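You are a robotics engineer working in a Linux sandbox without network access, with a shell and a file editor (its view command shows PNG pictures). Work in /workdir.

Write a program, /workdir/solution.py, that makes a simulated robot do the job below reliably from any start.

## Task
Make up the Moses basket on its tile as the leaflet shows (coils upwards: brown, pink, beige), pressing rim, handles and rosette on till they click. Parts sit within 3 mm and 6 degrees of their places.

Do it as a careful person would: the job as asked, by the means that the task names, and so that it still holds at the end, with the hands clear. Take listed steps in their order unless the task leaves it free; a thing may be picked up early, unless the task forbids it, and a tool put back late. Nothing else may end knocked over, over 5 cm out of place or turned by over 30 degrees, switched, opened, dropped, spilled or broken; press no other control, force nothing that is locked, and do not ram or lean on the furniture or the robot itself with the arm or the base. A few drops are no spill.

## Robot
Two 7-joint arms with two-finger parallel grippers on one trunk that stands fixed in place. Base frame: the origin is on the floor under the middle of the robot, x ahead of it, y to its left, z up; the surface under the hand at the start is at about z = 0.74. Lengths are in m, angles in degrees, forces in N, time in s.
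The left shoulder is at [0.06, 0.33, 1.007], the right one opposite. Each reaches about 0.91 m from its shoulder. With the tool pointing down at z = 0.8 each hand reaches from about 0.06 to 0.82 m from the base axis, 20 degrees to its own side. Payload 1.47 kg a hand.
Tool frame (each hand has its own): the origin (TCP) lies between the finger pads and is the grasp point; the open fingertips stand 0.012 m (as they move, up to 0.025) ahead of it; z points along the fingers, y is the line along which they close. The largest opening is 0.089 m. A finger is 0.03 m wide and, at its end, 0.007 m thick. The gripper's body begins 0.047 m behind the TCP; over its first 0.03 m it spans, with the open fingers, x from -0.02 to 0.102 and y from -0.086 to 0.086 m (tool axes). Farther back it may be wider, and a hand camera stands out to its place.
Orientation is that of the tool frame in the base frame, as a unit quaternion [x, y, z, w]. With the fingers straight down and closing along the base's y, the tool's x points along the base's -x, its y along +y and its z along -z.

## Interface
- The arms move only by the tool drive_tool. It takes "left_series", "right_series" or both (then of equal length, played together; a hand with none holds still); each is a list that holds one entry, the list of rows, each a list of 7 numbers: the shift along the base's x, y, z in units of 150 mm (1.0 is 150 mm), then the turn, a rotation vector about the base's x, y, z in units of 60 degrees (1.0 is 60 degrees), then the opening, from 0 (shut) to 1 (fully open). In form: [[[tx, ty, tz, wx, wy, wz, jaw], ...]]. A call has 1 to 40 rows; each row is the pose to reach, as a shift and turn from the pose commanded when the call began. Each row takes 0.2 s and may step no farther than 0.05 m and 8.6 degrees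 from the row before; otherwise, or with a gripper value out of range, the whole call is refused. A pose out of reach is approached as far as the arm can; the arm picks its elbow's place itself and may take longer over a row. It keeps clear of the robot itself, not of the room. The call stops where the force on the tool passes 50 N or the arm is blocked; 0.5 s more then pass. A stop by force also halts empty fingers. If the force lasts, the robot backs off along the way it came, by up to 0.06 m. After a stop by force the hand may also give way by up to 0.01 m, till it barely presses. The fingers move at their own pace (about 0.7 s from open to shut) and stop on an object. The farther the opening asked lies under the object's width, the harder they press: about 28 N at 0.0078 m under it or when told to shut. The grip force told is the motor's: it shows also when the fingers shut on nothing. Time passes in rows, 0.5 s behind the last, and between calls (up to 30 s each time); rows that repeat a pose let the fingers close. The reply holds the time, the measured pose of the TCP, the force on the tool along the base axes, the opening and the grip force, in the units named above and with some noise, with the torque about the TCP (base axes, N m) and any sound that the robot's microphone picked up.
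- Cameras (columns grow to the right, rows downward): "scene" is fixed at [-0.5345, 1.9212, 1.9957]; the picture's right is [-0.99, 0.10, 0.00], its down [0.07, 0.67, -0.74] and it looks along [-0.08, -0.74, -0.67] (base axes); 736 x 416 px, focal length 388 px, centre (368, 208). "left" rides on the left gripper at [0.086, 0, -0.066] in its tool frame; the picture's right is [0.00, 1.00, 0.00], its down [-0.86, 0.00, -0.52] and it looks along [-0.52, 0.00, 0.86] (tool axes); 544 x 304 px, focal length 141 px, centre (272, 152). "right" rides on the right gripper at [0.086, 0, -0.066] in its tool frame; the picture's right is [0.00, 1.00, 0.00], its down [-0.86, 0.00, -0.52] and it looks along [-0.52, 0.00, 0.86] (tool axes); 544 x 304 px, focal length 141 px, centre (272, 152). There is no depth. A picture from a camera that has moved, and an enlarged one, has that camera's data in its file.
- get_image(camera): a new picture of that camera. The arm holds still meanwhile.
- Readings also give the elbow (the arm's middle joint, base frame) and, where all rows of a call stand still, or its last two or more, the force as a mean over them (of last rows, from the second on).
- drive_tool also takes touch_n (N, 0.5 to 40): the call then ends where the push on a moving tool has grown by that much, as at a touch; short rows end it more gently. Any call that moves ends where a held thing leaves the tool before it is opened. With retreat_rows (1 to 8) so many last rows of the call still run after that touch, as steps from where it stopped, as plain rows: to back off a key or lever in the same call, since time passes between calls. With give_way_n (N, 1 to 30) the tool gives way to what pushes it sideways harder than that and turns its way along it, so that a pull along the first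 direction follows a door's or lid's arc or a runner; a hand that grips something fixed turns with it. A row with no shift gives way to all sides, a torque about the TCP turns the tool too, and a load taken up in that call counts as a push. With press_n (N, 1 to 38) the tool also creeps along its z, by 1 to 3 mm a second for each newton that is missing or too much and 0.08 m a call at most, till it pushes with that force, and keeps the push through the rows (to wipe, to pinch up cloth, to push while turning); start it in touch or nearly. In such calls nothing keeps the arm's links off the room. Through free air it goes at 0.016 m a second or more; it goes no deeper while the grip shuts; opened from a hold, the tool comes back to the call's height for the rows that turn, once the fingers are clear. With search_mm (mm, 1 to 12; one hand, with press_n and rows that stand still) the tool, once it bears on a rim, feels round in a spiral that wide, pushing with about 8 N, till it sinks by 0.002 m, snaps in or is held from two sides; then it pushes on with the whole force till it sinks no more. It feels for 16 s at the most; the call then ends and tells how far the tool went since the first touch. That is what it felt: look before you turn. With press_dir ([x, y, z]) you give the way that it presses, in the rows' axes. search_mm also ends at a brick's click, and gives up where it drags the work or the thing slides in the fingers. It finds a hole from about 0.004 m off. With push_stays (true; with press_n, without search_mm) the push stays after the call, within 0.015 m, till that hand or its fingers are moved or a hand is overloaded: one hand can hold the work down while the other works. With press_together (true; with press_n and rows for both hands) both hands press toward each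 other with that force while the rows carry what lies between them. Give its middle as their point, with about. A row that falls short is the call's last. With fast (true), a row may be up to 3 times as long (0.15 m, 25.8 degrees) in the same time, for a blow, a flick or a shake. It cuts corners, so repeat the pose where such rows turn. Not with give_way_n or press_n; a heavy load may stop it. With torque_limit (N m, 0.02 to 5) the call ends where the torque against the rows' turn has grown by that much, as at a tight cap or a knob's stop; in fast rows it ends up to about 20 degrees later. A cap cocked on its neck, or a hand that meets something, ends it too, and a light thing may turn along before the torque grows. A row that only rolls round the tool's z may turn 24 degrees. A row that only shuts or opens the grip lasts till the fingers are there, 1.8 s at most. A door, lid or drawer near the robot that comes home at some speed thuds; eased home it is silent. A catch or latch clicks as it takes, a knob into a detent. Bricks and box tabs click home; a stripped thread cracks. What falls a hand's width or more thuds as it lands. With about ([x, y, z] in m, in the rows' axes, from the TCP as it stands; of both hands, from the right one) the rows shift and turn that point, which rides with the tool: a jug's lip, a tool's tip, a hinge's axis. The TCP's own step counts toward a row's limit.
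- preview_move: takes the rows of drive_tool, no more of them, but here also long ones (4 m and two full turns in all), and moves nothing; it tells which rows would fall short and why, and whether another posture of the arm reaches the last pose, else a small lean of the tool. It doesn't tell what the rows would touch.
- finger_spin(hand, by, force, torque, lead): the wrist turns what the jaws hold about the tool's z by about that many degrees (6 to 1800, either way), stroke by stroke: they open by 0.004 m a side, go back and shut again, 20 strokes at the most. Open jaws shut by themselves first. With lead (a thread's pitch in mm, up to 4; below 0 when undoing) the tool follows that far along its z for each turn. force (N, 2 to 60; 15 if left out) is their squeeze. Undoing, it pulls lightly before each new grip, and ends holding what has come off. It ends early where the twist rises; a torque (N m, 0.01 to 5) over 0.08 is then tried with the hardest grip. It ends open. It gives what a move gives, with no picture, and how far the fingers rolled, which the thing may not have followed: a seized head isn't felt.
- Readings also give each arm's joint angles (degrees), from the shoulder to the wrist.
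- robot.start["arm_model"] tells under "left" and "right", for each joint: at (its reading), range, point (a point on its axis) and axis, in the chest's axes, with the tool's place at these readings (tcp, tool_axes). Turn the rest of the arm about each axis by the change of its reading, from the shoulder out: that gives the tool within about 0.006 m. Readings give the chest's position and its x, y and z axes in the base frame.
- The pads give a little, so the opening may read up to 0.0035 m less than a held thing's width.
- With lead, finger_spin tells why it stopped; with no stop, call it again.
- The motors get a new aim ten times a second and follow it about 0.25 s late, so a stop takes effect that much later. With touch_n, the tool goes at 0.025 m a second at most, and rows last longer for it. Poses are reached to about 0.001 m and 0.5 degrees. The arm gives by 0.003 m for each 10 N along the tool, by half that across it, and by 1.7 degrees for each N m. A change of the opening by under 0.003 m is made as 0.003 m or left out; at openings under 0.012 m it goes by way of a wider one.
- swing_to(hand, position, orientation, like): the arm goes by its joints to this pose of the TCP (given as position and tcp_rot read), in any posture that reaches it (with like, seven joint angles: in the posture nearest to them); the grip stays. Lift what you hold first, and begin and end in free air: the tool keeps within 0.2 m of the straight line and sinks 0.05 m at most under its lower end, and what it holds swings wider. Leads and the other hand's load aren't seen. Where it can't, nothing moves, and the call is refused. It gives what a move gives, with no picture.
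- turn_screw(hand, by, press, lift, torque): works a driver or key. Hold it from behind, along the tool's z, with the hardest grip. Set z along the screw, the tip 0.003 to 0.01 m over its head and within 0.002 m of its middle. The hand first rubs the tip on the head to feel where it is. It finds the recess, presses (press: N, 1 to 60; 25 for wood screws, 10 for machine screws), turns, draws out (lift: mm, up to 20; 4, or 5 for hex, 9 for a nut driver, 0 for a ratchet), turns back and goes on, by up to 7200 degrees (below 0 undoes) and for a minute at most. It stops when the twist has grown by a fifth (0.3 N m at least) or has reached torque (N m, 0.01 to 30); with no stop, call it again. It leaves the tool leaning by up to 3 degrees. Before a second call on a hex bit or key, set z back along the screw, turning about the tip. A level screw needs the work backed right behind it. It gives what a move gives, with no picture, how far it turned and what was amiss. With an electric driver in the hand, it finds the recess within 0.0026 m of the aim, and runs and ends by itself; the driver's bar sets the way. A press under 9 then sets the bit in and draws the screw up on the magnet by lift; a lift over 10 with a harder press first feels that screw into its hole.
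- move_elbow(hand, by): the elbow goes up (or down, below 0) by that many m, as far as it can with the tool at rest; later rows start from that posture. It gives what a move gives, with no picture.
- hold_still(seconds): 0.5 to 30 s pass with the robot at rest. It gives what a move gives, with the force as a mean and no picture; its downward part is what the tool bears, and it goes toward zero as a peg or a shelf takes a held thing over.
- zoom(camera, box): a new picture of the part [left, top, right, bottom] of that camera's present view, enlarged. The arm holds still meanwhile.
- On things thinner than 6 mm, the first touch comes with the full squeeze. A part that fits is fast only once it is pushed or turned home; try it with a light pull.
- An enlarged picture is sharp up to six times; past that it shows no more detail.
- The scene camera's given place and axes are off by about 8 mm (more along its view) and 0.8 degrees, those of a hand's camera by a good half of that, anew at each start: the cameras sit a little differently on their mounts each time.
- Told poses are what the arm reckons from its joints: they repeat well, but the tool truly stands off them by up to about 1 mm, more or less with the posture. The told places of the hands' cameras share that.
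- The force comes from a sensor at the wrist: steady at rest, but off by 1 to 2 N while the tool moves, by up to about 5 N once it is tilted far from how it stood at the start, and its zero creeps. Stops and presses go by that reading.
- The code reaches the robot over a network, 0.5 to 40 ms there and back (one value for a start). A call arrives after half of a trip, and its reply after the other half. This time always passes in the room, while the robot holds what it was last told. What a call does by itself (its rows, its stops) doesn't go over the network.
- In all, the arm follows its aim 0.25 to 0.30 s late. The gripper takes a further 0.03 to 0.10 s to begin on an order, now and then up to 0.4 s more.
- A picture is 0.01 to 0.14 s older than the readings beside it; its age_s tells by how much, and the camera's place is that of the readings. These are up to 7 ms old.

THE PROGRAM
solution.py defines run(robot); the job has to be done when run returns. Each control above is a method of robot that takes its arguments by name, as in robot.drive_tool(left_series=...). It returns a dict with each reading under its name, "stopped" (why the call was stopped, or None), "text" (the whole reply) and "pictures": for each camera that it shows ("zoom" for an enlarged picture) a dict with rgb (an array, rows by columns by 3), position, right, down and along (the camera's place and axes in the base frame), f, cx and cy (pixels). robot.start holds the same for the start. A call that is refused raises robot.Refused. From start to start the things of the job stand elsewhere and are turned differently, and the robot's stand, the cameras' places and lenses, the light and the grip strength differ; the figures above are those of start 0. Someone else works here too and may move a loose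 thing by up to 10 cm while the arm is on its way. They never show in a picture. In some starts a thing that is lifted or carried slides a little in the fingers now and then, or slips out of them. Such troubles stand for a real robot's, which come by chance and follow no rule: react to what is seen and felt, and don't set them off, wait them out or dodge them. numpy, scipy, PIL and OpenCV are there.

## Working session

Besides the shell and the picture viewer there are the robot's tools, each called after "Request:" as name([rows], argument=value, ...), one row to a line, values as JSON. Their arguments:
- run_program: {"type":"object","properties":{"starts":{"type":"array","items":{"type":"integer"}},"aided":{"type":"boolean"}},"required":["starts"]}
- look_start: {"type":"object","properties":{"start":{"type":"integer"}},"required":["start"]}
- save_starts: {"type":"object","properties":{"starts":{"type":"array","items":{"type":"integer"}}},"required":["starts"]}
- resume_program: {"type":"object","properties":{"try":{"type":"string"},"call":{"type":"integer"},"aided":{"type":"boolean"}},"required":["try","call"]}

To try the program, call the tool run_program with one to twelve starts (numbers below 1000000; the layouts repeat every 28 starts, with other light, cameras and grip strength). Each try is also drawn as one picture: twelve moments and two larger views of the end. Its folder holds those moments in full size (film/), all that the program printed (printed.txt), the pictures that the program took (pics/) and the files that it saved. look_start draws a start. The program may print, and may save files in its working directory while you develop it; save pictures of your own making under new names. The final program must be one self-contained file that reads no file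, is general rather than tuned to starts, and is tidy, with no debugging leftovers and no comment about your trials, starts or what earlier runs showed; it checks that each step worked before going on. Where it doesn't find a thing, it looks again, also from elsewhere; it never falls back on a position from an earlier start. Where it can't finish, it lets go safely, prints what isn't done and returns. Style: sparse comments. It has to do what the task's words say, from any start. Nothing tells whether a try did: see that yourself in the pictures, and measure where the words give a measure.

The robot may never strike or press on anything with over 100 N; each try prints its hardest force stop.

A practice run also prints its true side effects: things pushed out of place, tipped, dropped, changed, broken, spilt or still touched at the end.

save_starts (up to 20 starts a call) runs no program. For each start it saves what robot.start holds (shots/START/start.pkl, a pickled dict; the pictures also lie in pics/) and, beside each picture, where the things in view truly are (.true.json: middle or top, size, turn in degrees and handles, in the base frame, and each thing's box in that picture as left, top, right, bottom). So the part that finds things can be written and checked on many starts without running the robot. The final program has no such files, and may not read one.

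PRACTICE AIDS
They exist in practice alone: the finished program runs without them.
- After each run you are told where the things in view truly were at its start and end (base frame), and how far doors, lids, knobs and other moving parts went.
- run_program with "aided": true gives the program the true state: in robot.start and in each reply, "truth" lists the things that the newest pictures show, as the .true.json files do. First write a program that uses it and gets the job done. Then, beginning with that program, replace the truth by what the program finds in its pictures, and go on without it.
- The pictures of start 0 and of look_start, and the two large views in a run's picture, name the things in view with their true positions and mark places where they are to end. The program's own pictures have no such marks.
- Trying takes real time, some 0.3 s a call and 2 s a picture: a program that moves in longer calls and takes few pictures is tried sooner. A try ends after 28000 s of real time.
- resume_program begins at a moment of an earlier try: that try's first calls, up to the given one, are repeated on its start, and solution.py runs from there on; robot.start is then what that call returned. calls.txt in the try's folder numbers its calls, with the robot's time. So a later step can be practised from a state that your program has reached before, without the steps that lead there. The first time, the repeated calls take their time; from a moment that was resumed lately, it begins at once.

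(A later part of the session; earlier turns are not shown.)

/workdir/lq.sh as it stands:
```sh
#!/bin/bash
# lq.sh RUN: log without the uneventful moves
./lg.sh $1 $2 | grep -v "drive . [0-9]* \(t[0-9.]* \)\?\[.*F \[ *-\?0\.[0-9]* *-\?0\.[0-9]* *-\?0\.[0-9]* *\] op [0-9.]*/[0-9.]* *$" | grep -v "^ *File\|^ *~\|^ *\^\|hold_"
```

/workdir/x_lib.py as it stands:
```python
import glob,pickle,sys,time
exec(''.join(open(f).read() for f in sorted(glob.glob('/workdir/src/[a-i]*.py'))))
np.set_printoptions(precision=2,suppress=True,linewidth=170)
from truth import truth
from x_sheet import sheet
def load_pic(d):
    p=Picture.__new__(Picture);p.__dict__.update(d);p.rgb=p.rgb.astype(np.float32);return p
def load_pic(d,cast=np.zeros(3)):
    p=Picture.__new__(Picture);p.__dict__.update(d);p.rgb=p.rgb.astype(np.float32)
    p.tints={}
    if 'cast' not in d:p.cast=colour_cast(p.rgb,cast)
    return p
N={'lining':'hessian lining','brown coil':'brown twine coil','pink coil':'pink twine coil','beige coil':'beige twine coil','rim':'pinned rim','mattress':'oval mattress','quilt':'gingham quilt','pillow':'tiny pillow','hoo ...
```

Request:
run_program(starts=[67,68,69,70,71,72,73,74,75,76,77,78])

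```text
start 67: the program ran to its end; ended at 1092 s after 701 calls; force stops 0; side effects: none; picture: runs/045_start67/film.png
truly, at the start (base frame, m): hessian lining middle [0.495, -0.041, 0.765], turned 14.0 degrees; brown twine coil middle [0.497, -0.496, 0.75], turned -172.0 degrees; pink twine coil middle [0.675, -0.005, 0.753], turned -90.0 degrees; beige twine coil middle [0.67, -0.355, 0.753], turned -90.0 degrees; oval mattress middle [0.76, -0.03, 0.758], turned -22.0 degrees; tiny pillow middle [0.694, 0.084, 0.754], turned 105.0 degrees; gingham quilt middle [0.774, -0.301, 0.753], turned -13.0 degrees; gingham hood middle [0.682, -0.557, 0.765], turned 48.0 degrees; pinned rim middle [0.77, -0.202, 0.756], turned -110.0 degrees; twine handle middle [0.54, 0.096, 0.752], turned -7.0 degrees; twine handle middle [0.594, -0.289, 0.752], turned -158.0 degrees; small marble tile middle [0.6, -0.18, 0.756], turned -90.0 degrees
truly, at the end (base frame, m): hessian lining middle [0.601, -0.18, 0.778], turned -90.0 degrees; brown twine coil middle [0.601, -0.18, 0.768], turned 90.0 degrees; pink twine coil middle [0.601, -0.18, 0.777], turned 90.0 degrees; beige twine coil middle [0.601, -0.18, 0.786], turned 90.0 degrees; oval mattress middle [0.601, -0.179, 0.773], turned 90.0 degrees; tiny pillow middle [0.6, -0.152, 0.788], turned -89.0 degrees; gingham quilt middle [0.601, -0.189, 0.787], turned -89.0 degrees; gingham hood middle [0.6, -0.142, 0.815], turned -89.0 degrees; pinned rim middle [0.601, -0.18, 0.798], turned -89.0 degrees; twine handle middle [0.575, -0.18, 0.813], turned 91.0 degrees; twine handle middle [0.627, -0.179, 0.813], turned 91.0 degrees; ribbon rosette middle [0.601, -0.229, 0.805], turned -135.0 degrees

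start 68: the program ran to its end; ended at 1044 s after 637 calls; force stops 0; side effects: none; picture: runs/045_start68/film.png
truly, at the start (base frame, m): hessian lining middle [0.546, 0.224, 0.768], turned -152.0 degrees; brown twine coil middle [0.501, -0.138, 0.75], turned 117.0 degrees; pink twine coil middle [0.675, 0.195, 0.753], turned -90.0 degrees; beige twine coil middle [0.727, -0.059, 0.753], turned -180.0 degrees; oval mattress middle [0.781, 0.202, 0.758], turned 99.0 degrees; tiny pillow middle [0.716, 0.285, 0.754], turned 151.0 degrees; gingham quilt middle [0.64, -0.184, 0.753], turned -117.0 degrees; gingham hood middle [0.762, -0.287, 0.765], turned -122.0 degrees; pinned rim middle [0.757, 0.068, 0.756], turned 158.0 degrees; twine handle middle [0.525, 0.019, 0.751], turned 89.0 degrees; twine handle middle [0.539, -0.337, 0.752], turned -178.0 degrees; small marble tile middle [0.6, 0.02, 0.756], turned -90.0 degrees; green project board middle [0.685, 0.02, 0.747], turned -90.0 degrees
truly, at the end (base frame, m): hessian lining middle [0.6, 0.021, 0.778], turned 89.0 degrees; brown twine coil middle [0.6, 0.021, 0.768], turned -91.0 degrees; pink twine coil middle [0.6, 0.022, 0.777], turned 89.0 degrees; beige twine coil middle [0.6, 0.021, 0.786], turned 88.0 degrees; oval mattress middle [0.601, 0.021, 0.773], turned -93.0 degrees; tiny pillow middle [0.601, 0.049, 0.788], turned -92.0 degrees; gingham quilt middle [0.6, 0.012, 0.787], turned 88.0 degrees; gingham hood middle [0.601, 0.059, 0.815], turned -91.0 degrees; pinned rim middle [0.6, 0.021, 0.798], turned -91.0 degrees; twine handle middle [0.574, 0.022, 0.813], turned 89.0 degrees; twine handle middle [0.626, 0.02, 0.813], turned 89.0 degrees; ribbon rosette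 middle [0.599, -0.028, 0.805], turned 58.0 degrees

start 69: the program ran to its end; ended at 1404 s after 975 calls; force stops 0; side effects: none; picture: runs/045_start69/film.png
truly, at the start (base frame, m): hessian lining middle [0.599, 0.284, 0.768], turned -177.0 degrees; brown twine coil middle [0.552, -0.222, 0.753], turned 42.0 degrees; pink twine coil middle [0.675, 0.095, 0.753], turned -90.0 degrees; beige twine coil middle [0.67, -0.255, 0.753], turned -90.0 degrees; oval mattress middle [0.758, 0.027, 0.758], turned -138.0 degrees; gingham quilt middle [0.709, -0.143, 0.753], turned -28.0 degrees; gingham hood middle [0.629, -0.355, 0.765], turned -104.0 degrees; pinned rim middle [0.797, -0.147, 0.756], turned -82.0 degrees; twine handle middle [0.41, -0.079, 0.743], turned -142.0 degrees; twine handle middle [0.526, -0.327, 0.75], turned -6.0 degrees; small marble tile middle [0.6, -0.08, 0.756], turned -90.0 degrees
truly, at the end (base frame, m): hessian lining middle [0.601, -0.079, 0.778], turned 90.0 degrees; brown twine coil middle [0.602, -0.079, 0.768], turned -90.0 degrees; pink twine coil middle [0.601, -0.08, 0.777], turned 91.0 degrees; beige twine coil middle [0.601, -0.08, 0.786], turned 91.0 degrees; oval mattress middle [0.602, -0.079, 0.773], turned 90.0 degrees; tiny pillow middle [0.602, -0.053, 0.788], turned -89.0 degrees; gingham quilt middle [0.601, -0.087, 0.787], turned 90.0 degrees; gingham hood middle [0.601, -0.041, 0.815], turned -90.0 degrees; pinned rim middle [0.601, -0.079, 0.798], turned -90.0 degrees; twine handle middle [0.575, -0.079, 0.813], turned 90.0 degrees; twine handle middle [0.627, -0.079, 0.813], turned 90.0 degrees; ribbon rosette middle [0.601, -0.128, 0.805], turned -179.0 degrees

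start 70: the program ran to its end; ended at 1314 s after 918 calls; force stops 0; side effects: none; picture: runs/045_start70/film.png
truly, at the start (base frame, m): hessian lining middle [0.496, 0.116, 0.768], turned 119.0 degrees; brown twine coil middle [0.546, -0.248, 0.753], turned -91.0 degrees; pink twine coil middle [0.625, 0.145, 0.753], turned -90.0 degrees; beige twine coil middle [0.62, -0.205, 0.753], turned -90.0 degrees; oval mattress middle [0.708, 0.162, 0.758], turned 95.0 degrees; gingham quilt middle [0.689, -0.182, 0.753], turned 20.0 degrees; gingham hood middle [0.7, -0.337, 0.765], turned 8.0 degrees; pinned rim middle [0.715, -0.001, 0.756], turned 10.0 degrees; twine handle middle [0.47, 0.196, 0.749], turned -69.0 degrees; twine handle middle [0.537, -0.346, 0.752], turned 108.0 degrees; small marble tile middle [0.55, -0.03, 0.756], turned -90.0 degrees; green project board middle [0.635, -0.03, 0.747], turned -90.0 degrees
truly, at the end (base frame, m): hessian lining middle [0.551, -0.03, 0.778], turned -89.0 degrees; brown twine coil middle [0.551, -0.029, 0.768], turned 91.0 degrees; pink twine coil middle [0.55, -0.029, 0.777], turned 91.0 degrees; beige twine coil middle [0.551, -0.029, 0.786], turned 91.0 degrees; oval mattress middle [0.551, -0.029, 0.773], turned -89.0 degrees; tiny pillow middle [0.55, -0.003, 0.788], turned 92.0 degrees; gingham quilt middle [0.55, -0.038, 0.787], turned -89.0 degrees; gingham hood middle [0.55, 0.008, 0.815], turned -88.0 degrees; pinned rim middle [0.551, -0.03, 0.798], turned -89.0 degrees; twine handle middle [0.525, -0.03, 0.813], turned 91.0 degrees; twine handle middle [0.577, -0.029, 0.813], turned 91.0 degrees; ribbon rosette middle [0.552, -0.079, 0.805], turned 22.0 degrees

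start 71: the program ran to its end; ended at 1162 s after 683 calls; force stops 0; side effects: none; picture: runs/045_start71/film.png
truly, at the start (base frame, m): hessian lining middle [0.475, 0.102, 0.759], turned 152.0 degrees; brown twine coil middle [0.488, -0.335, 0.749], turned 12.0 degrees; pink twine coil middle [0.641, -0.023, 0.753], turned -106.0 degrees; beige twine coil middle [0.713, -0.385, 0.753], turned -7.0 degrees; oval mattress middle [0.713, 0.013, 0.758], turned -89.0 degrees; gingham quilt middle [0.813, -0.334, 0.753], turned -81.0 degrees; gingham hood middle [0.661, -0.526, 0.765], turned 179.0 degrees; pinned rim middle [0.755, -0.227, 0.756], turned -119.0 degrees; twine handle middle [0.566, -0.02, 0.752], turned -147.0 degrees; twine handle middle [0.546, -0.396, 0.752], turned 147.0 degrees; small marble tile middle [0.6, -0.18, 0.756], turned -90.0 degrees; green project board middle [0.685, -0.18, 0.747], turned -90.0 degrees
truly, at the end (base frame, m): hessian lining middle [0.599, -0.179, 0.778], turned -91.0 degrees; brown twine coil middle [0.599, -0.179, 0.768], turned -91.0 degrees; pink twine coil middle [0.599, -0.179, 0.777], turned 90.0 degrees; beige twine coil middle [0.599, -0.179, 0.786], turned -91.0 degrees; oval mattress middle [0.598, -0.179, 0.773], turned 91.0 degrees; tiny pillow middle [0.598, -0.152, 0.788], turned 90.0 degrees; gingham quilt middle [0.597, -0.189, 0.787], turned 95.0 degrees; gingham hood middle [0.599, -0.141, 0.815], turned -90.0 degrees; pinned rim middle [0.599, -0.179, 0.798], turned -90.0 degrees; twine handle middle [0.625, -0.179, 0.813], turned 90.0 degrees; twine handle middle [0.573, -0.179, 0.813], turned 89.0 degrees; ribbon rosette middle [0.599, -0.228, 0.805],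 turned -117.0 degrees

start 72: the program ran to its end; ended at 1046 s after 632 calls; force stops 0; side effects: none; picture: runs/045_start72/film.png
truly, at the start (base frame, m): hessian lining middle [0.537, 0.184, 0.768], turned 99.0 degrees; brown twine coil middle [0.447, -0.293, 0.75], turned -176.0 degrees; pink twine coil middle [0.649, 0.169, 0.753], turned 16.0 degrees; beige twine coil middle [0.589, -0.151, 0.753], turned -1.0 degrees; oval mattress middle [0.739, 0.141, 0.758], turned 93.0 degrees; tiny pillow middle [0.653, 0.259, 0.754], turned -177.0 degrees; gingham quilt middle [0.715, -0.254, 0.753], turned 119.0 degrees; gingham hood middle [0.632, -0.34, 0.765], turned -50.0 degrees; pinned rim middle [0.694, 0.0, 0.756], turned -125.0 degrees; twine handle middle [0.473, 0.268, 0.749], turned -83.0 degrees; twine handle middle [0.385, -0.088, 0.743], turned -35.0 degrees; small marble tile middle [0.55, -0.03, 0.756], turned -90.0 degrees; green project board middle [0.635, -0.03, 0.747], turned -90.0 degrees
truly, at the end (base frame, m): hessian lining middle [0.55, -0.03, 0.778], turned -90.0 degrees; brown twine coil middle [0.55, -0.03, 0.768], turned 90.0 degrees; pink twine coil middle [0.55, -0.03, 0.777], turned -89.0 degrees; beige twine coil middle [0.55, -0.03, 0.786], turned -90.0 degrees; oval mattress middle [0.55, -0.031, 0.773], turned -91.0 degrees; tiny pillow middle [0.55, -0.003, 0.788], turned 89.0 degrees; gingham quilt middle [0.55, -0.039, 0.787], turned -90.0 degrees; gingham hood middle [0.55, 0.008, 0.815], turned -91.0 degrees; pinned rim middle [0.55, -0.03, 0.798], turned -91.0 degrees; twine handle middle [0.576, -0.03, 0.813], turned 88.0 degrees; twine handle middle [0.524, -0.029, 0.813],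 turned 89.0 degrees; ribbon rosette middle [0.549, -0.079, 0.805], turned -50.0 degrees

start 73: the program ran to its end; ended at 876 s after 560 calls; force stops 0; side effects: none; picture: runs/045_start73/film.png
truly, at the start (base frame, m): hessian lining middle [0.52, 0.118, 0.768], turned 144.0 degrees; brown twine coil middle [0.451, -0.331, 0.75], turned -169.0 degrees; pink twine coil middle [0.625, 0.145, 0.753], turned -90.0 degrees; beige twine coil middle [0.62, -0.205, 0.753], turned -90.0 degrees; oval mattress middle [0.724, 0.092, 0.758], turned -127.0 degrees; tiny pillow middle [0.668, 0.334, 0.754], turned -179.0 degrees; gingham quilt middle [0.726, -0.236, 0.753], turned -5.0 degrees; gingham hood middle [0.707, -0.352, 0.765], turned -61.0 degrees; pinned rim middle [0.67, -0.03, 0.756], turned -90.0 degrees; twine handle middle [0.386, 0.013, 0.743], turned -36.0 degrees; twine handle middle [0.527, -0.129, 0.752], turned 140.0 degrees; small marble tile middle [0.55, -0.03, 0.756], turned -90.0 degrees; green project board middle [0.635, -0.03, 0.747], turned -90.0 degrees
truly, at the end (base frame, m): hessian lining middle [0.55, -0.029, 0.778], turned -89.0 degrees; brown twine coil middle [0.55, -0.029, 0.768], turned 91.0 degrees; pink twine coil middle [0.55, -0.029, 0.777], turned 92.0 degrees; beige twine coil middle [0.55, -0.029, 0.786], turned 91.0 degrees; oval mattress middle [0.551, -0.028, 0.773], turned 91.0 degrees; tiny pillow middle [0.549, -0.001, 0.788], turned 91.0 degrees; gingham quilt middle [0.55, -0.038, 0.787], turned -89.0 degrees; gingham hood middle [0.549, 0.009, 0.815], turned -89.0 degrees; pinned rim middle [0.55, -0.029, 0.798], turned -88.0 degrees; twine handle middle [0.524, -0.03,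 0.813], turned 92.0 degrees; twine handle middle [0.576, -0.028, 0.813], turned 91.0 degrees; ribbon rosette middle [0.551, -0.078, 0.805], turned -154.0 degrees

start 74: the program ran to its end; ended at 1017 s after 699 calls; force stops 0; side effects: none; picture: runs/045_start74/film.png
truly, at the start (base frame, m): hessian lining middle [0.455, 0.277, 0.765], turned 124.0 degrees; brown twine coil middle [0.571, -0.272, 0.753], turned -70.0 degrees; pink twine coil middle [0.598, 0.275, 0.753], turned -106.0 degrees; beige twine coil middle [0.62, -0.105, 0.753], turned -90.0 degrees; oval mattress middle [0.686, 0.188, 0.758], turned 72.0 degrees; tiny pillow middle [0.671, 0.427, 0.754], turned -53.0 degrees; gingham quilt middle [0.765, -0.126, 0.753], turned 81.0 degrees; gingham hood middle [0.691, -0.172, 0.765], turned -97.0 degrees; pinned rim middle [0.719, 0.075, 0.756], turned -22.0 degrees; twine handle middle [0.519, 0.193, 0.752], turned -143.0 degrees; twine handle middle [0.367, -0.125, 0.743], turned -53.0 degrees; small marble tile middle [0.55, 0.07, 0.756], turned -90.0 degrees; green project board middle [0.635, 0.07, 0.747], turned -90.0 degrees
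truly, at the end (base frame, m): hessian lining middle [0.551, 0.07, 0.778], turned -90.0 degrees; brown twine coil middle [0.551, 0.07, 0.768], turned 90.0 degrees; pink twine coil middle [0.551, 0.07, 0.777], turned 90.0 degrees; beige twine coil middle [0.55, 0.07, 0.786], turned 90.0 degrees; oval mattress middle [0.551, 0.07, 0.773], turned -89.0 degrees; tiny pillow middle [0.551, 0.098, 0.788], turned 91.0 degrees; gingham quilt middle [0.551, 0.061, 0.787], turned -90.0 degrees; gingham hood middle [0.55, 0.108, 0.815], turned -89.0 degrees; pinned rim middle [0.551, 0.07, 0.798], turned -90.0 degrees; twine handle middle [0.577, 0.071, 0.813], turned 90.0 degrees; twine handle middle [0.525, 0.07, 0.813], turned 91.0 degrees; ribbon rosette middle [0.551, 0.021, 0.805], turned -74.0 degrees

start 75: the program ran to its end; ended at 1616 s after 1161 calls; force stops 0; side effects: none; picture: runs/045_start75/film.png
truly, at the start (base frame, m): hessian lining middle [0.466, 0.233, 0.767], turned -100.0 degrees; brown twine coil middle [0.381, -0.138, 0.744], turned -69.0 degrees; pink twine coil middle [0.625, 0.045, 0.753], turned -90.0 degrees; beige twine coil middle [0.576, -0.288, 0.753], turned -15.0 degrees; oval mattress middle [0.748, 0.023, 0.758], turned 132.0 degrees; tiny pillow middle [0.734, 0.184, 0.754], turned -154.0 degrees; gingham quilt middle [0.674, -0.319, 0.753], turned -61.0 degrees; gingham hood middle [0.607, -0.492, 0.765], turned 132.0 degrees; pinned rim middle [0.754, -0.177, 0.756], turned -88.0 degrees; twine handle middle [0.316, -0.031, 0.743], turned -31.0 degrees; twine handle middle [0.314, -0.402, 0.743], turned -27.0 degrees; small marble tile middle [0.55, -0.13, 0.756], turned -90.0 degrees; green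 project board middle [0.635, -0.13, 0.747], turned -90.0 degrees
truly, at the end (base frame, m): hessian lining middle [0.551, -0.129, 0.778], turned 88.0 degrees; brown twine coil middle [0.551, -0.129, 0.768], turned 88.0 degrees; pink twine coil middle [0.551, -0.128, 0.777], turned 88.0 degrees; beige twine coil middle [0.551, -0.129, 0.786], turned 89.0 degrees; oval mattress middle [0.551, -0.129, 0.773], turned -91.0 degrees; tiny pillow middle [0.552, -0.102, 0.788], turned -91.0 degrees; gingham quilt middle [0.551, -0.137, 0.787], turned 89.0 degrees; gingham hood middle [0.551, -0.091, 0.815], turned -91.0 degrees; pinned rim middle [0.551, -0.129, 0.798], turned -91.0 degrees; twine handle middle [0.525, -0.128, 0.813], turned 88.0 degrees; twine handle middle [0.577, -0.129, 0.813], turned 89.0 degrees; ribbon rosette middle [0.55, -0.178, 0.805], turned -51.0 degrees

start 76: the program ran to its end; ended at 942 s after 611 calls; force stops 0; side effects: none; picture: runs/045_start76/film.png
truly, at the start (base frame, m): hessian lining middle [0.436, 0.005, 0.764], turned -180.0 degrees; brown twine coil middle [0.455, -0.319, 0.751], turned -24.0 degrees; pink twine coil middle [0.625, 0.045, 0.753], turned -90.0 degrees; beige twine coil middle [0.62, -0.305, 0.753], turned -90.0 degrees; oval mattress middle [0.703, 0.074, 0.758], turned 94.0 degrees; tiny pillow middle [0.719, 0.176, 0.754], turned -131.0 degrees; gingham quilt middle [0.752, -0.037, 0.753], turned 86.0 degrees; gingham hood middle [0.755, -0.362, 0.765], turned -158.0 degrees; pinned rim middle [0.7, -0.175, 0.756], turned -78.0 degrees; twine handle middle [0.55, 0.185, 0.752], turned -68.0 degrees; twine handle middle [0.421, -0.142, 0.743], turned 6.0 degrees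; small marble tile middle [0.55, -0.13, 0.756], turned -90.0 degrees; green project board middle [0.635, -0.13, 0.747], turned -90.0 degrees
truly, at the end (base frame, m): hessian lining middle [0.551, -0.129, 0.778], turned 90.0 degrees; brown twine coil middle [0.551, -0.129, 0.768], turned 90.0 degrees; pink twine coil middle [0.551, -0.129, 0.777], turned 90.0 degrees; beige twine coil middle [0.551, -0.129, 0.786], turned 89.0 degrees; oval mattress middle [0.552, -0.13, 0.773], turned -92.0 degrees; tiny pillow middle [0.551, -0.102, 0.788], turned 89.0 degrees; gingham quilt middle [0.551, -0.139, 0.787], turned -91.0 degrees; gingham hood middle [0.551, -0.091, 0.815], turned -90.0 degrees; pinned rim middle [0.551, -0.129, 0.798], turned -91.0 degrees; twine handle middle [0.577, -0.129, 0.813], turned 89.0 degrees; twine handle middle [0.525, -0.129, 0.813], turned 89.0 degrees; ribbon rosette middle [0.55, -0.178, 0.805], turned -110.0 degrees

start 77: the program ran to its end; ended at 1021 s after 642 calls; force stops 0; side effects: none; picture: runs/045_start77/film.png
truly, at the start (base frame, m): hessian lining middle [0.471, 0.215, 0.768], turned -20.0 degrees; brown twine coil middle [0.499, -0.157, 0.753], turned 13.0 degrees; pink twine coil middle [0.653, 0.168, 0.753], turned -91.0 degrees; beige twine coil middle [0.716, -0.217, 0.753], turned -139.0 degrees; oval mattress middle [0.717, 0.067, 0.758], turned -167.0 degrees; tiny pillow middle [0.73, 0.295, 0.754], turned -139.0 degrees; gingham quilt middle [0.758, -0.019, 0.753], turned 68.0 degrees; gingham hood middle [0.656, -0.347, 0.765], turned -63.0 degrees; pinned rim middle [0.67, -0.03, 0.756], turned -90.0 degrees; twine handle middle [0.399, -0.008, 0.743], turned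 -48.0 degrees; twine handle middle [0.517, -0.285, 0.752], turned 48.0 degrees; small marble tile middle [0.55, -0.03, 0.756], turned -90.0 degrees; green project board middle [0.635, -0.03, 0.747], turned -90.0 degrees
truly, at the end (base frame, m): hessian lining middle [0.551, -0.031, 0.778], turned -90.0 degrees; brown twine coil middle [0.551, -0.031, 0.768], turned -90.0 degrees; pink twine coil middle [0.551, -0.031, 0.777], turned 90.0 degrees; beige twine coil middle [0.551, -0.031, 0.786], turned -90.0 degrees; oval mattress middle [0.55, -0.031, 0.773], turned 91.0 degrees; tiny pillow middle [0.551, -0.004, 0.788], turned 90.0 degrees; gingham quilt middle [0.55, -0.039, 0.787], turned -91.0 degrees; gingham hood middle [0.55, 0.007, 0.815], turned -90.0 degrees; pinned rim middle [0.551, -0.031, 0.798], turned -90.0 degrees; twine handle middle [0.525, -0.031, 0.813], turned 90.0 degrees; twine handle middle [0.577, -0.03, 0.813], turned 91.0 degrees; ribbon rosette middle [0.551, -0.08, 0.805], turned 172.0 degrees

start 78: the program ran to its end; ended at 1068 s after 640 calls; force stops 0; side effects: none; picture: runs/045_start78/film.png
truly, at the start (base frame, m): hessian lining middle [0.381, 0.031, 0.759], turned 61.0 degrees; brown twine coil middle [0.435, -0.187, 0.744], turned -98.0 degrees; pink twine coil middle [0.625, 0.156, 0.753], turned 114.0 degrees; beige twine coil middle [0.628, -0.241, 0.753], turned 179.0 degrees; oval mattress middle [0.729, 0.176, 0.758], turned -56.0 degrees; tiny pillow middle [0.719, 0.297, 0.754], turned -3.0 degrees; gingham quilt middle [0.694, -0.122, 0.753], turned -95.0 degrees; gingham hood middle [0.594, -0.391, 0.765], turned 147.0 degrees; pinned rim middle [0.717, -0.012, 0.756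], turned -177.0 degrees; twine handle middle [0.358, 0.167, 0.743], turned 138.0 degrees; twine handle middle [0.496, -0.306, 0.752], turned -124.0 degrees; ribbon rosette middle [0.653, 0.309, 0.755], turned -30.0 degrees; small marble tile middle [0.55, -0.03, 0.756], turned -90.0 degrees; green project board middle [0.635, -0.03, 0.747], turned -90.0 degrees; moses leaflet middle [0.899, -0.031, 0.873], turned -90.0 degrees
truly, at the end (base frame, m): hessian lining middle [0.551, -0.029, 0.778], turned -90.0 degrees; brown twine coil middle [0.551, -0.029, 0.768], turned 89.0 degrees; pink twine coil middle [0.55, -0.029, 0.777], turned -91.0 degrees; beige twine coil middle [0.55, -0.029, 0.786], turned 89.0 degrees; oval mattress middle [0.551, -0.028, 0.773], turned 90.0 degrees; tiny pillow middle [0.55, -0.001, 0.788], turned -89.0 degrees; gingham quilt middle [0.551, -0.037, 0.787], turned 89.0 degrees; gingham hood middle [0.551, 0.009, 0.815], turned -90.0 degrees; pinned rim middle [0.551, -0.029, 0.798], turned -90.0 degrees; twine handle middle [0.525, -0.029, 0.813], turned 90.0 degrees; twine handle middle [0.577, -0.029, 0.813], turned 90.0 degrees; ribbon rosette middle [0.551, -0.078, 0.805], turned -116.0 degrees
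```

```bash
cd /workdir
for s in 67 68 69 70 71 72 73 74 75 76 77 78; do echo "== $s"; cat runs/045_start$s/printed.txt | head -5; grep -E "VERDICT|TROUBLE" runs/045_start$s/log.txt | cut -c1-200; done
```

```text
== 67
  NOTE TROUBLE the brown coil is not on its seat
== 68
  NOTE TROUBLE the brown coil is not on its seat
  NOTE TROUBLE the rim did not come up
== 69
  NOTE TROUBLE the second handle does not go on
== 70
  NOTE TROUBLE the first handle lay where it could not be gripped
  NOTE TROUBLE the second handle does not go on
== 71
  NOTE TROUBLE the pink coil slipped out
  NOTE TROUBLE the hood has moved
== 72
  NOTE TROUBLE the brown coil is not on its seat
  NOTE TROUBLE the pillow slipped out
== 73
  NOTE TROUBLE the hood has moved
== 74
== 75
  NOTE TROUBLE the brown coil is not on its seat
  NOTE TROUBLE the beige coil slipped out
  NOTE TROUBLE the first handle slipped out
  NOTE TROUBLE the second handle does not go on
  NOTE TROUBLE the second handle does not go on
== 76
== 77
  NOTE TROUBLE the pink coil is not on its seat
  NOTE TROUBLE the beige coil slipped out
== 78
  NOTE TROUBLE the lining has moved
  NOTE TROUBLE the beige coil slipped out
  NOTE TROUBLE the hood slipped out
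```

View /workdir/runs/045_start71/film.png

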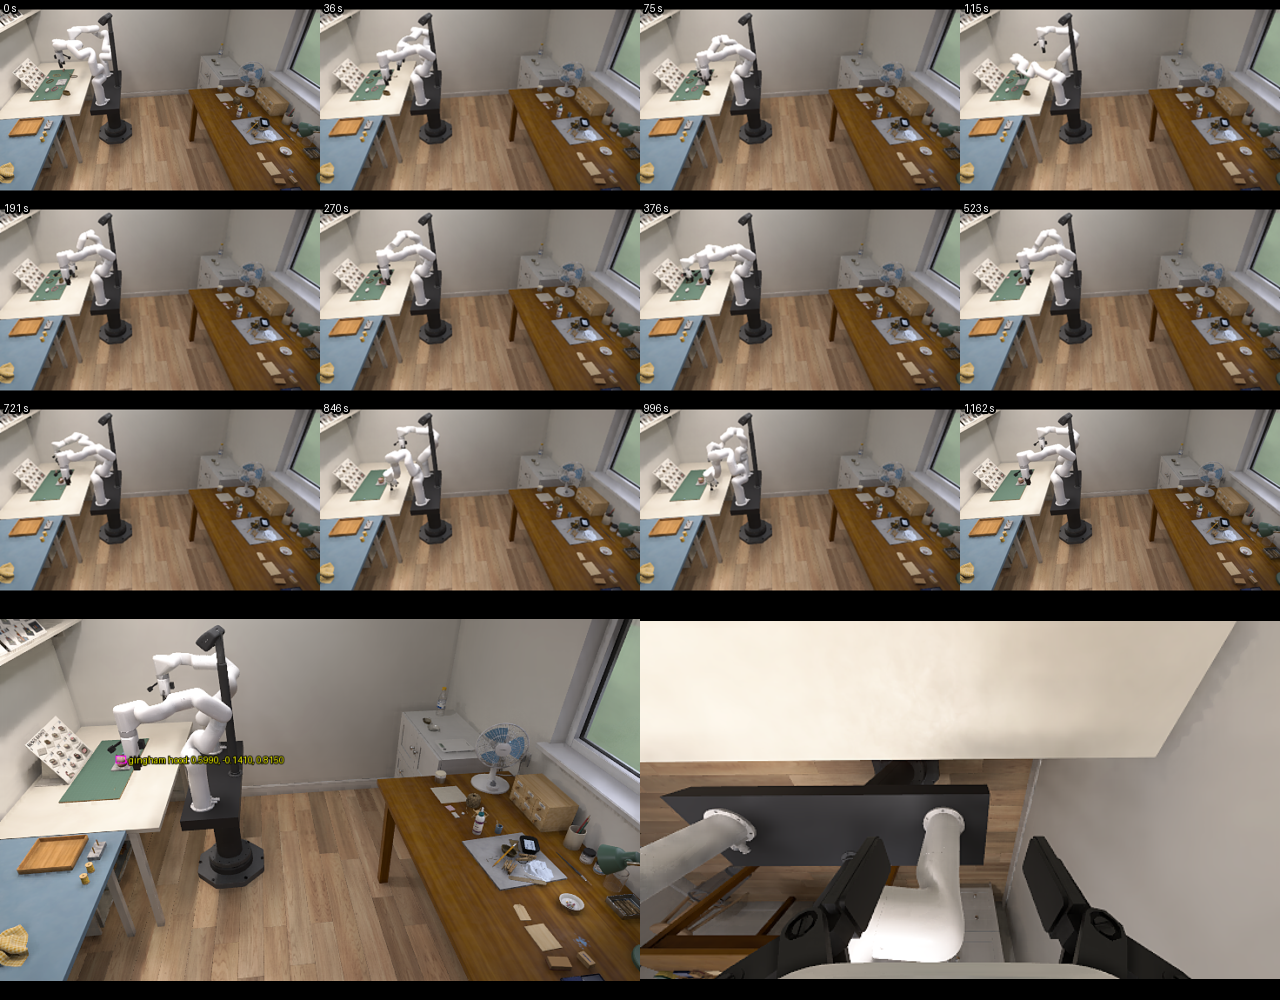

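```bash
cd /workdir && cat ss.sh st.sh; ./ss.sh 045_71 | grep -v "fit[0-9]" | sed -n 1,200p | cut -c1-170 | grep -n -i -E "quilt|pillow|hood|mattress" | head -60
```

```text
#!/bin/bash
# ss.sh RUN: steps and notes only
./lq.sh $1 $2 | grep "== step\|NOTE\|HUNT\|TRUE\| plan \|STOP" | grep -v "TRUE \(first\|second\) handle\|NOTE reach" 
#!/bin/bash
# st.sh RUN FROM TO [width]: quiet log between call numbers
./lq.sh $1 $4 | awk -v a=$2 -v b=$3 '{if(match($0,/#[0-9]+/)){n=substr($0,RSTART+1,RLENGTH-1)+0} if(n>=a&&n<=b)print}' | grep -v "TRUE \(first\|second\) handle" 
36:== step mattress #255
37: plan mattress (711.9 12.3 749.4 y92.0 t0.0) ('left', 'pitch', -12, 'width 36.0', False)
38:== step mattress #270
39: plan mattress (660.0 -40.0 749.4 y90.0 t0.0) ('right', 'pitch', 0.0, 'width 36.0', True)
41: NOTE seated mattress [ 0.52 -1.12 -0. ] [ 0. -0. -0.03] 0.8764044943820225 0.8864864864864865
42:== step quilt #305
43: plan quilt (812.1 -333.9 749.4 y103.0 t0.0) ('right', 'pitch', 12, 'width 45.7', False)
44: plan quilt (812.5 -333.9 749.5 y99.4 t0.1) ('right', 'pitch', -22, 'width 45.7', False)
45:== step quilt #322
46: plan quilt (720.0 -280.0 749.4 y90.0 t0.0) ('right', 'pitch', 0.0, 'width 32.8', True)
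48: NOTE seated quilt [ 2.09 -0.6 -0. ] [ 0. 0. -1.6] 0.5160142348754448 0.6203389830508474
49:== step quilt #357
50: NOTE seated quilt [ 0.47 -0.55 0. ] [ 0. 0. -2.22] 0.45364238410596025 0.6081504702194357
51:== step pillow #371
52: plan pillow (782.1 133.1 749.4 y156.0 t0.0) ('left', 'pitch', -12, 'width 24.6', False)
53: plan pillow (780.8 134.6 749.5 y157.0 t0.0) ('left', 'pitch', -12, 'width 24.6', False)
54:== step pillow #388
55: plan pillow (660.0 -20.0 749.4 y150.0 t0.0) ('right', 'pitch', 0.0, 'width 24.6', True)
57: NOTE seated pillow [ 0.31 -1.38 -0. ] [ 0. 0. -0.12] 0.8878504672897196 0.90625
58:== step hood #425
59: plan hood (650.0 -526.6 751.0 y180.0 t4.3) ('right', 'pitch', 0.0, 'width 55.0', True)
60: NOTE TROUBLE the hood has moved
61:== step hood #431
62: HUNT hood (737.5 -489.6 749.8 y-165.4 t3.7) [ 748.29 -486.64 765.41] true None
63: plan hood (737.5 -489.6 750.7 y-165.4 t3.7) ('right', 'pitch', 0.0, 'width 55.0', True)
69: NOTE seated hood [ 0.24 -0.22 -0.02] [-0.02 -0. -0.25] 0.98 0.9333333333333333
89: NOTE audit hood [-0.24 -0.67 0.02] 0.8859649122807017
```

```bash
cd /workdir && sed -n 300,566p src/i_job.py
```

```text
    def drift(self, picture, others=()):
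        """How a picture shows the basket moved, or None if it does not show it."""
        shape, pose, rest = self.basket()
        seen, quality = fit(shape, pose, [picture], (2, 2, 0.01, 0.01, 0.01, 2), others=[*others, *rest],
                            only=('marble',) if shape is TILE else None)
        return seen @ inv(pose) if quality > 0.45 else None

    def follow(self, hand):
        """Measures the basket anew with this hand's camera; tells whether it is there."""
        shape, pose, _ = self.basket()
        picture = hand.look(apply(pose, shape.middle), 0.22 if shape is TILE else 0.14)
        motion = self.drift(picture, [(hand.load[0].shape, hand.pose @ hand.load[1])] if hand.load else [])
        if motion is not None:
            self.carry_along(motion)
        return motion is not None

    def check_tile(self, pictures):
        """Measures the tile anew, with the basket on it, wherever the pictures show it; tells whether they do."""
        known, near = self.bench.tile, (8, 4, 2, 1, 0.8)

        def starts():
            yield known, near
            for x, y in ((0, 0), (1, 1), (1, -1), (-1, 1), (-1, -1)):
                yield shift(0.018 * x, 0.018 * y) @ known, (30, 22, 15) + near
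            patch = self.find_tile(pictures, self.bench.board)
            if patch is not None:
                yield at_height(patch, known[2, 3]), near

        best, tile = 0.6, None
        for start, reaches in starts():
            built = [(shape, start @ inv(known) @ pose) for shape, pose in self.built()]
            seen, quality = fit(TILE, start, pictures, (20, 20, 0.01, 0.01, 0.01, 8), reaches, built, ('marble',))
            self.note('tile', (seen - known)[:2, 3] / MM, quality)
            if quality > best + (0 if tile is None else 0.05):
                best, tile = quality, seen
            if best > 0.75:
                break
        if tile is not None and gap(tile, known)[0] + MM * gap(tile, known)[1] > 2 * MM:
            self.carry_along(tile @ inv(known))
        return tile is not None

    def find_basket(self):
        """Looks for the tile where it was, else all over the bench, and sees whether the lining is still on it."""
        close = self.around(self.bench.tile[:3, 3], 0.2, SIDES[:3])
        if not self.check_tile(close):
            self.check_tile([picture for _, picture in self.overview()])
            close = self.around(self.bench.tile[:3, 3], 0.2, SIDES[:3])
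            if not self.check_tile(close):
                raise Trouble('the tile was not found')
        if len(self.built()) == 1 and self.on_seat(self.parts[0], close)[1] < 0.4:
            lose(self.parts[0], 'has come off')


# ---------------------------------------------------------------- the job

SEARCH = [(0, 0, 0)] + sorted(itertools.product((0, -0.7, 0.7, -1.4, 1.4), (0, 0.7, -0.7), (0, 1.5, -1.5)),
                              key=lambda offset: np.linalg.norm(np.divide(offset, (0.7, 0.5, 1.0))))[:21]
AFTER_TOUCH = (0.5, 0.5, 4, 0.7, 4, 1.5)
COAXING = [(0, 0), (3, 0), (6, 0), (3, 2), (3, -2), (9, 0), (-3, 0)]


class Job(Looker):
    def __init__(self, robot):
        super().__init__(robot)
        self.shaken, self.sure = False, False
        self.retaken, self.touched = [], []

    # ---- taking a part

    def approach(self, part):
        """Brings a hand over a part; gives the hand, the grip, whether it leads to the seat, and a picture."""
        for again in range(4):
            part.pose = lifted(part.pose, max(self.bench.sunk(part, part.pose), 0))
            way = self.plan(part)
            if way is None:
                self.push(part)
                raise lose(part, 'lay where it could not be gripped')
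            hand, part.pose, grip, ready = way
            planned = part.pose @ grip.tool
            self.use(hand)
            hand.asked = WIDEST
            self.go(hand, self.view_above(hand, planned))
            picture = self.sight(hand, part)
            tool = part.pose @ grip.tool
            distance, angle = gap(tool, planned)
            if (distance < 0.0015 and angle < 2) or (
                    (ready or again) and distance < 0.03 and angle < 25
                    and self.can_grip(hand, tool, grip, self.things(part), 1.5 * MM, -0.5 * MM)):
                return hand, grip, ready, picture
        raise lose(part, 'keeps moving')

    def take(self, part):
        """Grips and lifts a part; gives the hand and whether the part can be fitted in that grip."""
        hand, grip, ready, picture = self.approach(part)
        view, tool, hand.asked = hand.aim, part.pose @ grip.tool, grip.wide
        back = fingertip(grip.width) - apply(inv(grip.tool), part.shape.points)[:, 2].min() + 0.012
        back = min(back, 0.05)
        hand.line(tool @ shift(z=-back), 0.03)
        pictures = [picture, hand.look(part.middle(), 2 * part.shape.radius + 0.02)]
        quality, pose = self.refine(part, part.pose, pictures[1:])
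        if quality < 0.45 or gap(pose, part.pose)[0] > 0.006 or gap(pose, part.pose)[1] > 20:
            hand.line(view)
            raise lose(part, 'has moved')
        part.pose = part.nearest(self.refine(part, pose, pictures)[1], part.pose)
        tool = part.pose @ grip.tool
        hand.line(tool @ shift(z=0.006 - back), settle=0)
        try:
            self.reach_down(hand, part, grip)
            self.close(hand, part, grip)
        except Trouble:
            self.failed.append(tool)
            hand.line(hand.aim @ shift(z=-back), 0.01)
            self.survey(but=part)
            raise
        self.gauge(hand, (2, 0.5, 0.2, 1.5, 2, 3))
        hand.first_hold = hand.load[1]
        self.lift(hand)
        return hand, ready

    def lift(self, hand):
        """Lifts what has just been gripped. If it sticks it is rocked loose on its edges, or else let go again."""
        (part, held), start = hand.load, hand.aim
        points = apply(held, part.shape.points)
        for side in (1, -1) * 3:
            if hand.line(lifted(start, 0.015), 0.005, touch_n=5, settle=0):
                hand.line(lifted(start, 0.03), 0.01)
                return self.check_hold(hand)
            if 'force' not in str(hand.reply['stopped']):
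                break
            self.note('STUCK', hand.force)
            edge = shift(*points[np.argmax(points[:, 2] + 0.2 * side * points[:, 1])] * (0, 1, 1))
            hand.drive([start @ edge @ turn('x', side * lean) @ inv(edge) for lean in (0, 2, 4, 6, 8, 10, 12, 12, 12)])
            start = lifted(start, MM)
            hand.line(start)
        hand.line(start, 0.003, touch_n=2)
        self.let_go(hand)
        hand.line(lifted(start, 0.05), 0.01)
        raise lose(part, 'did not come up')

    def reach_down(self, hand, part, grip):
        """Brings the open fingers round a part. Near the bench they feel for it, which gives the part's height."""
        tool = part.pose @ grip.tool
        room, left = self.clearance(tool, grip.wide), self.clearance(tool, grip.width)
        if left > 0.005:
            hand.line(tool, 0.003, touch_n=5)
            error = hand.pose[2, 3] - tool[2, 3]
        else:
            hand.line(lifted(tool, 0.003 - room), 0.003, touch_n=4, settle=0)
            hand.line(lifted(tool, -0.003 - room), 0.6 * MM, touch_n=2)
            error = hand.pose[2, 3] - tool[2, 3] + room
        self.note('reach', round(error / MM, 1), 'left', round(left / MM, 1))
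        if error > 0.0025 or np.linalg.norm((hand.pose - tool)[:2, 3]) > 0.004:
            raise Trouble(f'the fingers met something by the {part.name}')
        if left <= 0.005:
            error = max(error, -0.0015)
            part.pose = lifted(part.pose, error)
            hand.line(lifted(tool, error - min(left, 1.2 * MM if part.shape is HANDLE else 0)), 0.002)

    def close(self, hand, part, grip):
        """Shuts the fingers lightly, since the lining and the rim give."""
        firm = 0.004 if part.shape in (HOOD, ROSETTE) else 0.002
        for under in (-0.0015, firm, firm + 0.0035):
            hand.jaws(grip.width - under)
            if hand.squeeze > HOLDING and under > 0:
                break
        if hand.squeeze < HOLDING or hand.opening > grip.width + 0.005 or hand.opening < MM:
            hand.jaws(grip.wide)
            raise Trouble(f'the fingers did not shut on the {part.name}')
        held = inv(hand.pose) @ part.pose
        held[1, 3] = inv(grip.tool)[1, 3]
        hand.load, hand.grip, hand.first_hold = (part, held), grip, held

    def gauge(self, hand, slack=(0.7, 0.5, 1.0, 0.7, 4, 1.5)):
        """Measures how the held part sits in the fingers, where it may have slid."""
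        self.check_hold(hand)
        part, held = hand.load
        shape, others = part.shape, self.bodies()
        if shape in (LINING, RIM) and hand.grip.width > 0.04:
            shape = shape.squashed(min(1.0, hand.opening / hand.grip.width))
        picture = hand.look(part.middle(hand.pose @ held), 2 * shape.radius + 0.025)
        tool, pads = picture.tool, picture.tool @ shift(z=fingertip(hand.opening) - 0.004)
        pose, quality = fit(shape, tool @ held, [picture], slack, others=others, axes=pads)
        wider = 3, 0.5, 4 * min(slack[2], 1), 1.5, 10, 4
        slid, better = fit(shape, pose, [picture], wider, (7, 4, 2.5, 1.5, 1, 0.8), others, axes=pads)
        if better > max(quality + 0.08, 0.65):
            pose, quality = slid, better
        if shape in (HOOD, HANDLE):
            sideways = 2, 0.5, 0.01, 0.01, 0.01, 3 if shape is HOOD else 1
            beads, good = fit(shape, pose, [picture], sideways, (2, 1.2, 0.8), others, ('bead',), pads)
            pose = beads if good > 0.6 else pose
        if quality > 0.3:
            hand.load = part, inv(tool) @ pose
        return picture

    def lay_down(self, hand):
        """Lays the held part where it can be taken better."""
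        self.use(hand)
        self.gauge(hand)
        (part, held), things = hand.load, self.things()
        pose = self.better_place(hand, part, held, hand.grip, things)
        if pose is None:
            pose = self.better_place(hand, part, held, hand.grip, things, anywhere=True)
        if pose is None:
            return self.put_back(hand)
        tool = pose @ inv(held)
        self.go(hand, lifted(tool, 0.014))
        hand.line(lifted(tool, -0.001), 0.001, touch_n=2)
        self.check_hold(hand)
        self.let_go(hand)
        part.pose = pose
        hand.line(hand.aim @ shift(z=-0.015), 0.005, settle=0)
        hand.line(lifted(hand.aim, 0.045), 0.02)

    def put_back(self, hand):
        """Sets the held part down on a free spot, turned anew and as nearly the right way up as the wrist allows."""
        (part, held), things = hand.load, self.things()
        self.rounds += 1
        pitch = righting(part, held, hand.opening)[1]
        tools = [down(100 * self.rounds + yaw, pitch - less * np.sign(pitch))
                 for less in (0, 5) for yaw in range(0, 360, 30)]

        def places():
            for xy, T in itertools.product(self.free_spots(part, hand.pose[:2, 3], things)[:100], tools + [hand.aim]):
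                T = shift(*xy - part.middle(T @ held)[:2]) @ T
                T = lifted(T, max(self.bench.sunk(part, T @ held), MM - self.clearance(T, hand.opening)))
                if hand.reaches(T, lifted(T, 0.06)) and self.fits(T, hand.opening, hand.opening + 0.008, things):
                    yield T

        tool = next(places(), None)
        if tool is not None:
            self.go(hand, lifted(tool, 0.014))
        hand.line(at_height(hand.aim, self.bench.table), 0.002, touch_n=2)
        self.let_go(hand)
        hand.line(hand.aim @ shift(z=-0.015), 0.005, settle=0)
        hand.line(lifted(hand.aim, 0.045), 0.02)
        part.lost = True

    # ---- moving a part with shut fingers

    def fingers_down(self, hand, tool, depth=0.0, force=2.0):
        """Brings the shut fingers down to a pose and on by some depth; tells whether they met nothing."""
        self.use(hand)
        hand.asked = 0.0
        self.go(hand, lifted(tool, 0.03))
        return hand.line(hand.creep(lifted(tool, 0.005), 0.006) @ lifted(tool, -depth), MM, touch_n=force)

    def push(self, part):
        """Pushes a part to where it has more room."""
        self.failed, way = [], self.plan_push(part)
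        if way:
            hand, tool, motion = way
            self.fingers_down(hand, tool)
            if hand.pose[2, 3] < tool[2, 3] + 2.5 * MM:
                hand.line(motion @ lifted(hand.aim, 0.5 * MM), 0.003, touch_n=6)
                part.pose, self.pushed[part] = motion @ part.pose, motion[:3, 3] / np.linalg.norm(motion[:3, 3])
            hand.line(lifted(hand.aim, 0.05), 0.01)

    def wedged(self, part):
        """Whether a ring or the mattress has stuck on its way down the lining."""
        off, lowest = self.off_seat(part), apply(part.pose, part.shape.points)[:, 2].min() - self.bench.tile[2, 3]
        return (part in self.parts[1:6] and np.linalg.norm(off[:2, 3]) < 0.005 and gap(off, np.eye(4))[1] < 40
                and off[2, 3] > 0 and lowest < (LINING_TOP - 1.5) * MM)

    def tamp(self, part):
        """Pushes down the high end of a part that has stuck, steadily, since it yields slowly."""
        seat, top, off = self.seat(part), part.shape.high[2], self.off_seat(part)
```

```bash
cd /workdir && cat x_run.py | head -70; ./st.sh 045_71 336 372 | cut -c1-190
```

```text
from x_lib import *
import json
def run_pics(run):
    """pictures of a run with the camera data that the program used"""
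    d=glob.glob('runs/'+(run.replace('_','_start') if '_' in run else run+'*'))[0];dbg=pickle.load(open(d+'/dbg.pkl','rb'))
    fs=sorted(glob.glob(d+'/pics/*zoom.png'),key=lambda f:int(f.split('/')[-1].split('_')[0]));ks=sorted(dbg['pics'])
    out={}
    for f,k in zip(fs[-len(ks):],ks):
        out[k]=load_pic(dict(dbg['pics'][k],rgb=cv2.imread(f)[:,:,::-1]))
    return dbg,out
def overlay(items,p,scale=1.5):
    im=cv2.resize(p.rgb[:,:,::-1].astype('u1'),None,fx=scale,fy=scale,interpolation=cv2.INTER_CUBIC)
    for i,(sh,T) in enumerate(items):
        m=match(sh,T,p,1*MM,items[:i]+items[i+1:])
        if m:
            for u in p.project(apply(T,m['points'])):cv2.circle(im,tuple(np.round((u+.5)*scale-.5).astype(int).tolist()),0,(0,255,255),-1)
    return im
def grid(ims,cols=2,fn='pics/t.png'):
    ims=list(ims);ims+=[ims[0]*0]*(-len(ims)%cols)
    cv2.imwrite(fn,np.vstack([np.hstack(ims[i:i+cols]) for i in range(0,len(ims),cols)]))
 fit_on right #341
 fit177 gauge (596.9 -190.6 815.5 y-89.1 t0.6) d [0.2 0.06 0.03] [-0.21 0.56 0.08] q 1.00
 fit178 gauge (596.9 -190.9 815.9 y-89.1 t0.4) d [ 0.33 -0.01 0.36] [-0.23 -0.29 -0.03] q 1.00
 held off by [ 1.43 -0.17 0.09] [ 0.2 -0.34 0.33]
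 fit179 drift (597.9 -179.9 791.9 y-89.4 t0.0) d [ 0.07 -0.04 0. ] [-0. 0. -0.02] q 0.80
 NOTE short 20.8 of 15.9 off [ 0.05 -0.64]
 fit180 drift (598.1 -179.9 791.9 y-89.4 t0.0) d [0.06 0.17 0. ] [-0. 0. -0.03] q 0.78
 #356 593.7s drive r 19 [ 558.7 -189.5 856.6] F [-0.9 0.4 1. ] op 88.3/0.1 
 fit181 drift (598.1 -180.1 791.9 y-89.4 t0.0) d [ 0.19 -0.02 -0. ] [ 0. 0. -0.] q 0.90
 fit182 drift (598.1 -179.2 791.9 y-89.4 t0.0) d [-0.7 0.05 0. ] [ 0. -0. 0.] q 1.00
 fit183 on_seat (597.6 -191.3 783.1 y-91.0 t0.0) d [ 2.09 -0.6 -0. ] [ 0. 0. -1.6] q 0.64
 fit184 in_basket (597.6 -191.3 783.1 y-91.1 t0.0) d [ 0.03 -0.04 0. ] [ 0. 0. -0.08] q 0.52
 fit185 inspect (597.2 -190.3 789.9 y-88.8 t4.3) d [-1.03 -0.47 6.89] [3.72 2.22 2.11] q 0.62
 NOTE seated quilt [ 2.09 -0.6 -0. ] [ 0. 0. -1.6] 0.5160142348754448 0.6203389830508474
== step quilt #357
 coax quilt #357
 #361 604.8s drive r 11 t2.0 [ 598. -190.9 816.2] F [ 0.3 -0.2 -0.1] op 0.0/20.9 TOUCH@9 
 #362 605.6s drive r 1 [ 598.2 -190.9 816.2] F [ 0.1 -0.2 2.3] op 0.0/21.6 
 #363 607.0s drive r 4 [ 598.9 -190. 816.2] F [-0.1 -1.6 3. ] op 0.0/21.7 
 fit186 drift (598.4 -179.5 791.9 y-89.0 t0.0) d [-0.38 0.29 0. ] [-0. 0. 0.43] q 0.76
 #370 617.7s drive r 19 [ 559.2 -189.4 856.3] F [-0.8 0.4 1.1] op 88.8/0.2 
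 fit187 drift (598.4 -179.6 791.9 y-89.0 t0.0) d [ 0.12 -0.01 -0. ] [ 0. 0. -0.01] q 0.90
 fit188 drift (598.3 -178.9 791.9 y-89.0 t0.0) d [-0.62 -0.11 -0. ] [ 0. -0. -0.05] q 1.00
 fit189 on_seat (598.0 -189.3 783.1 y-91.2 t0.0) d [ 0.47 -0.55 0. ] [ 0. 0. -2.22] q 0.60
 fit190 in_basket (598.0 -189.3 783.1 y-91.1 t0.0) d [ 0.03 -0. 0. ] [-0. -0. 0.05] q 0.45
 fit191 inspect (597.6 -187.9 789.5 y-87.0 t5.1) d [-1.42 -0.4 6.45] [4.61 2.23 4.08] q 0.61
 NOTE seated quilt [ 0.47 -0.55 0. ] [ 0. 0. -2.22] 0.45364238410596025 0.6081504702194357
== step pillow #371
 take pillow #371
 plan pillow (782.1 133.1 749.4 y156.0 t0.0) ('left', 'pitch', -12, 'width 24.6', False)
 #372 619.9s drive r 5 [ 558.3 -189.2 970.6] F [-1. 0.6 0.9] op 88.8/0.1 
 fit192 trace (781.2 134.4 750.8 y156.9 t0.4) d [ 1.35 -0.9 1.35] [-0.15 -0.32 0.89] q 1.00
 fit193 trace (780.8 134.6 749.5 y157.0 t0.0) d [0.54 0. 0.01] [-0. -0. 0.1] q 1.00
 fit194 trace (781.2 134.5 750.7 y156.9 t0.4) d [-0.77 -0.29 1.22] [-0.18 -0.34 -0.11] q 1.00
 fit195 trace (780.8 134.6 749.5 y157.0 t0.0) d [0.49 0. 0.01] [-0. -0. 0.1] q 1.00
 plan pillow (780.8 134.6 749.5 y157.0 t0.0) ('left', 'pitch', -12, 'width 24.6', False)
 fit196 trace (781.2 134.5 750.7 y157.0 t0.7) d [-0.47 -0.12 1.2 ] [ 0.12 -0.71 0.04] q 1.00
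 fit197 trace (780.9 134.7 749.5 y157.0 t0.0) d [0.47 0. 0.01] [-0. -0. -0.05] q 1.00
 fit198 trace (781.2 134.5 750.6 y157.0 t0.7) d [-0.61 -0.4 1.2 ] [ 0.12 -0.71 0.04] q 1.00
 fit199 trace (780.9 134.7 749.5 y157.0 t0.0) d [0.46 0. 0.01] [-0. -0. -0.05] q 1.00
 fit200 trace (782.0 134.6 751.3 y157.2 t0.6) d [-1.06 -0.37 1.85] [ 0.47 -0.34 0.25] q 1.00
 fit201 trace (781.1 135.1 749.5 y157.0 t0.0) d [1.06 0.01 0.02] [ 0. -0. -0.19] q 1.00
 fit202 trace (780.9 134.9 749.7 y156.8 t1.9) d [0.09 0.26 0.2 ] [-0.4 -1.9 -0.25] q 1.00
 fit203 trace (780.9 134.8 749.5 y156.9 t0.0) d [0.1 0.01 0. ] [-0.01 -0. 0.09] q 1.00
```

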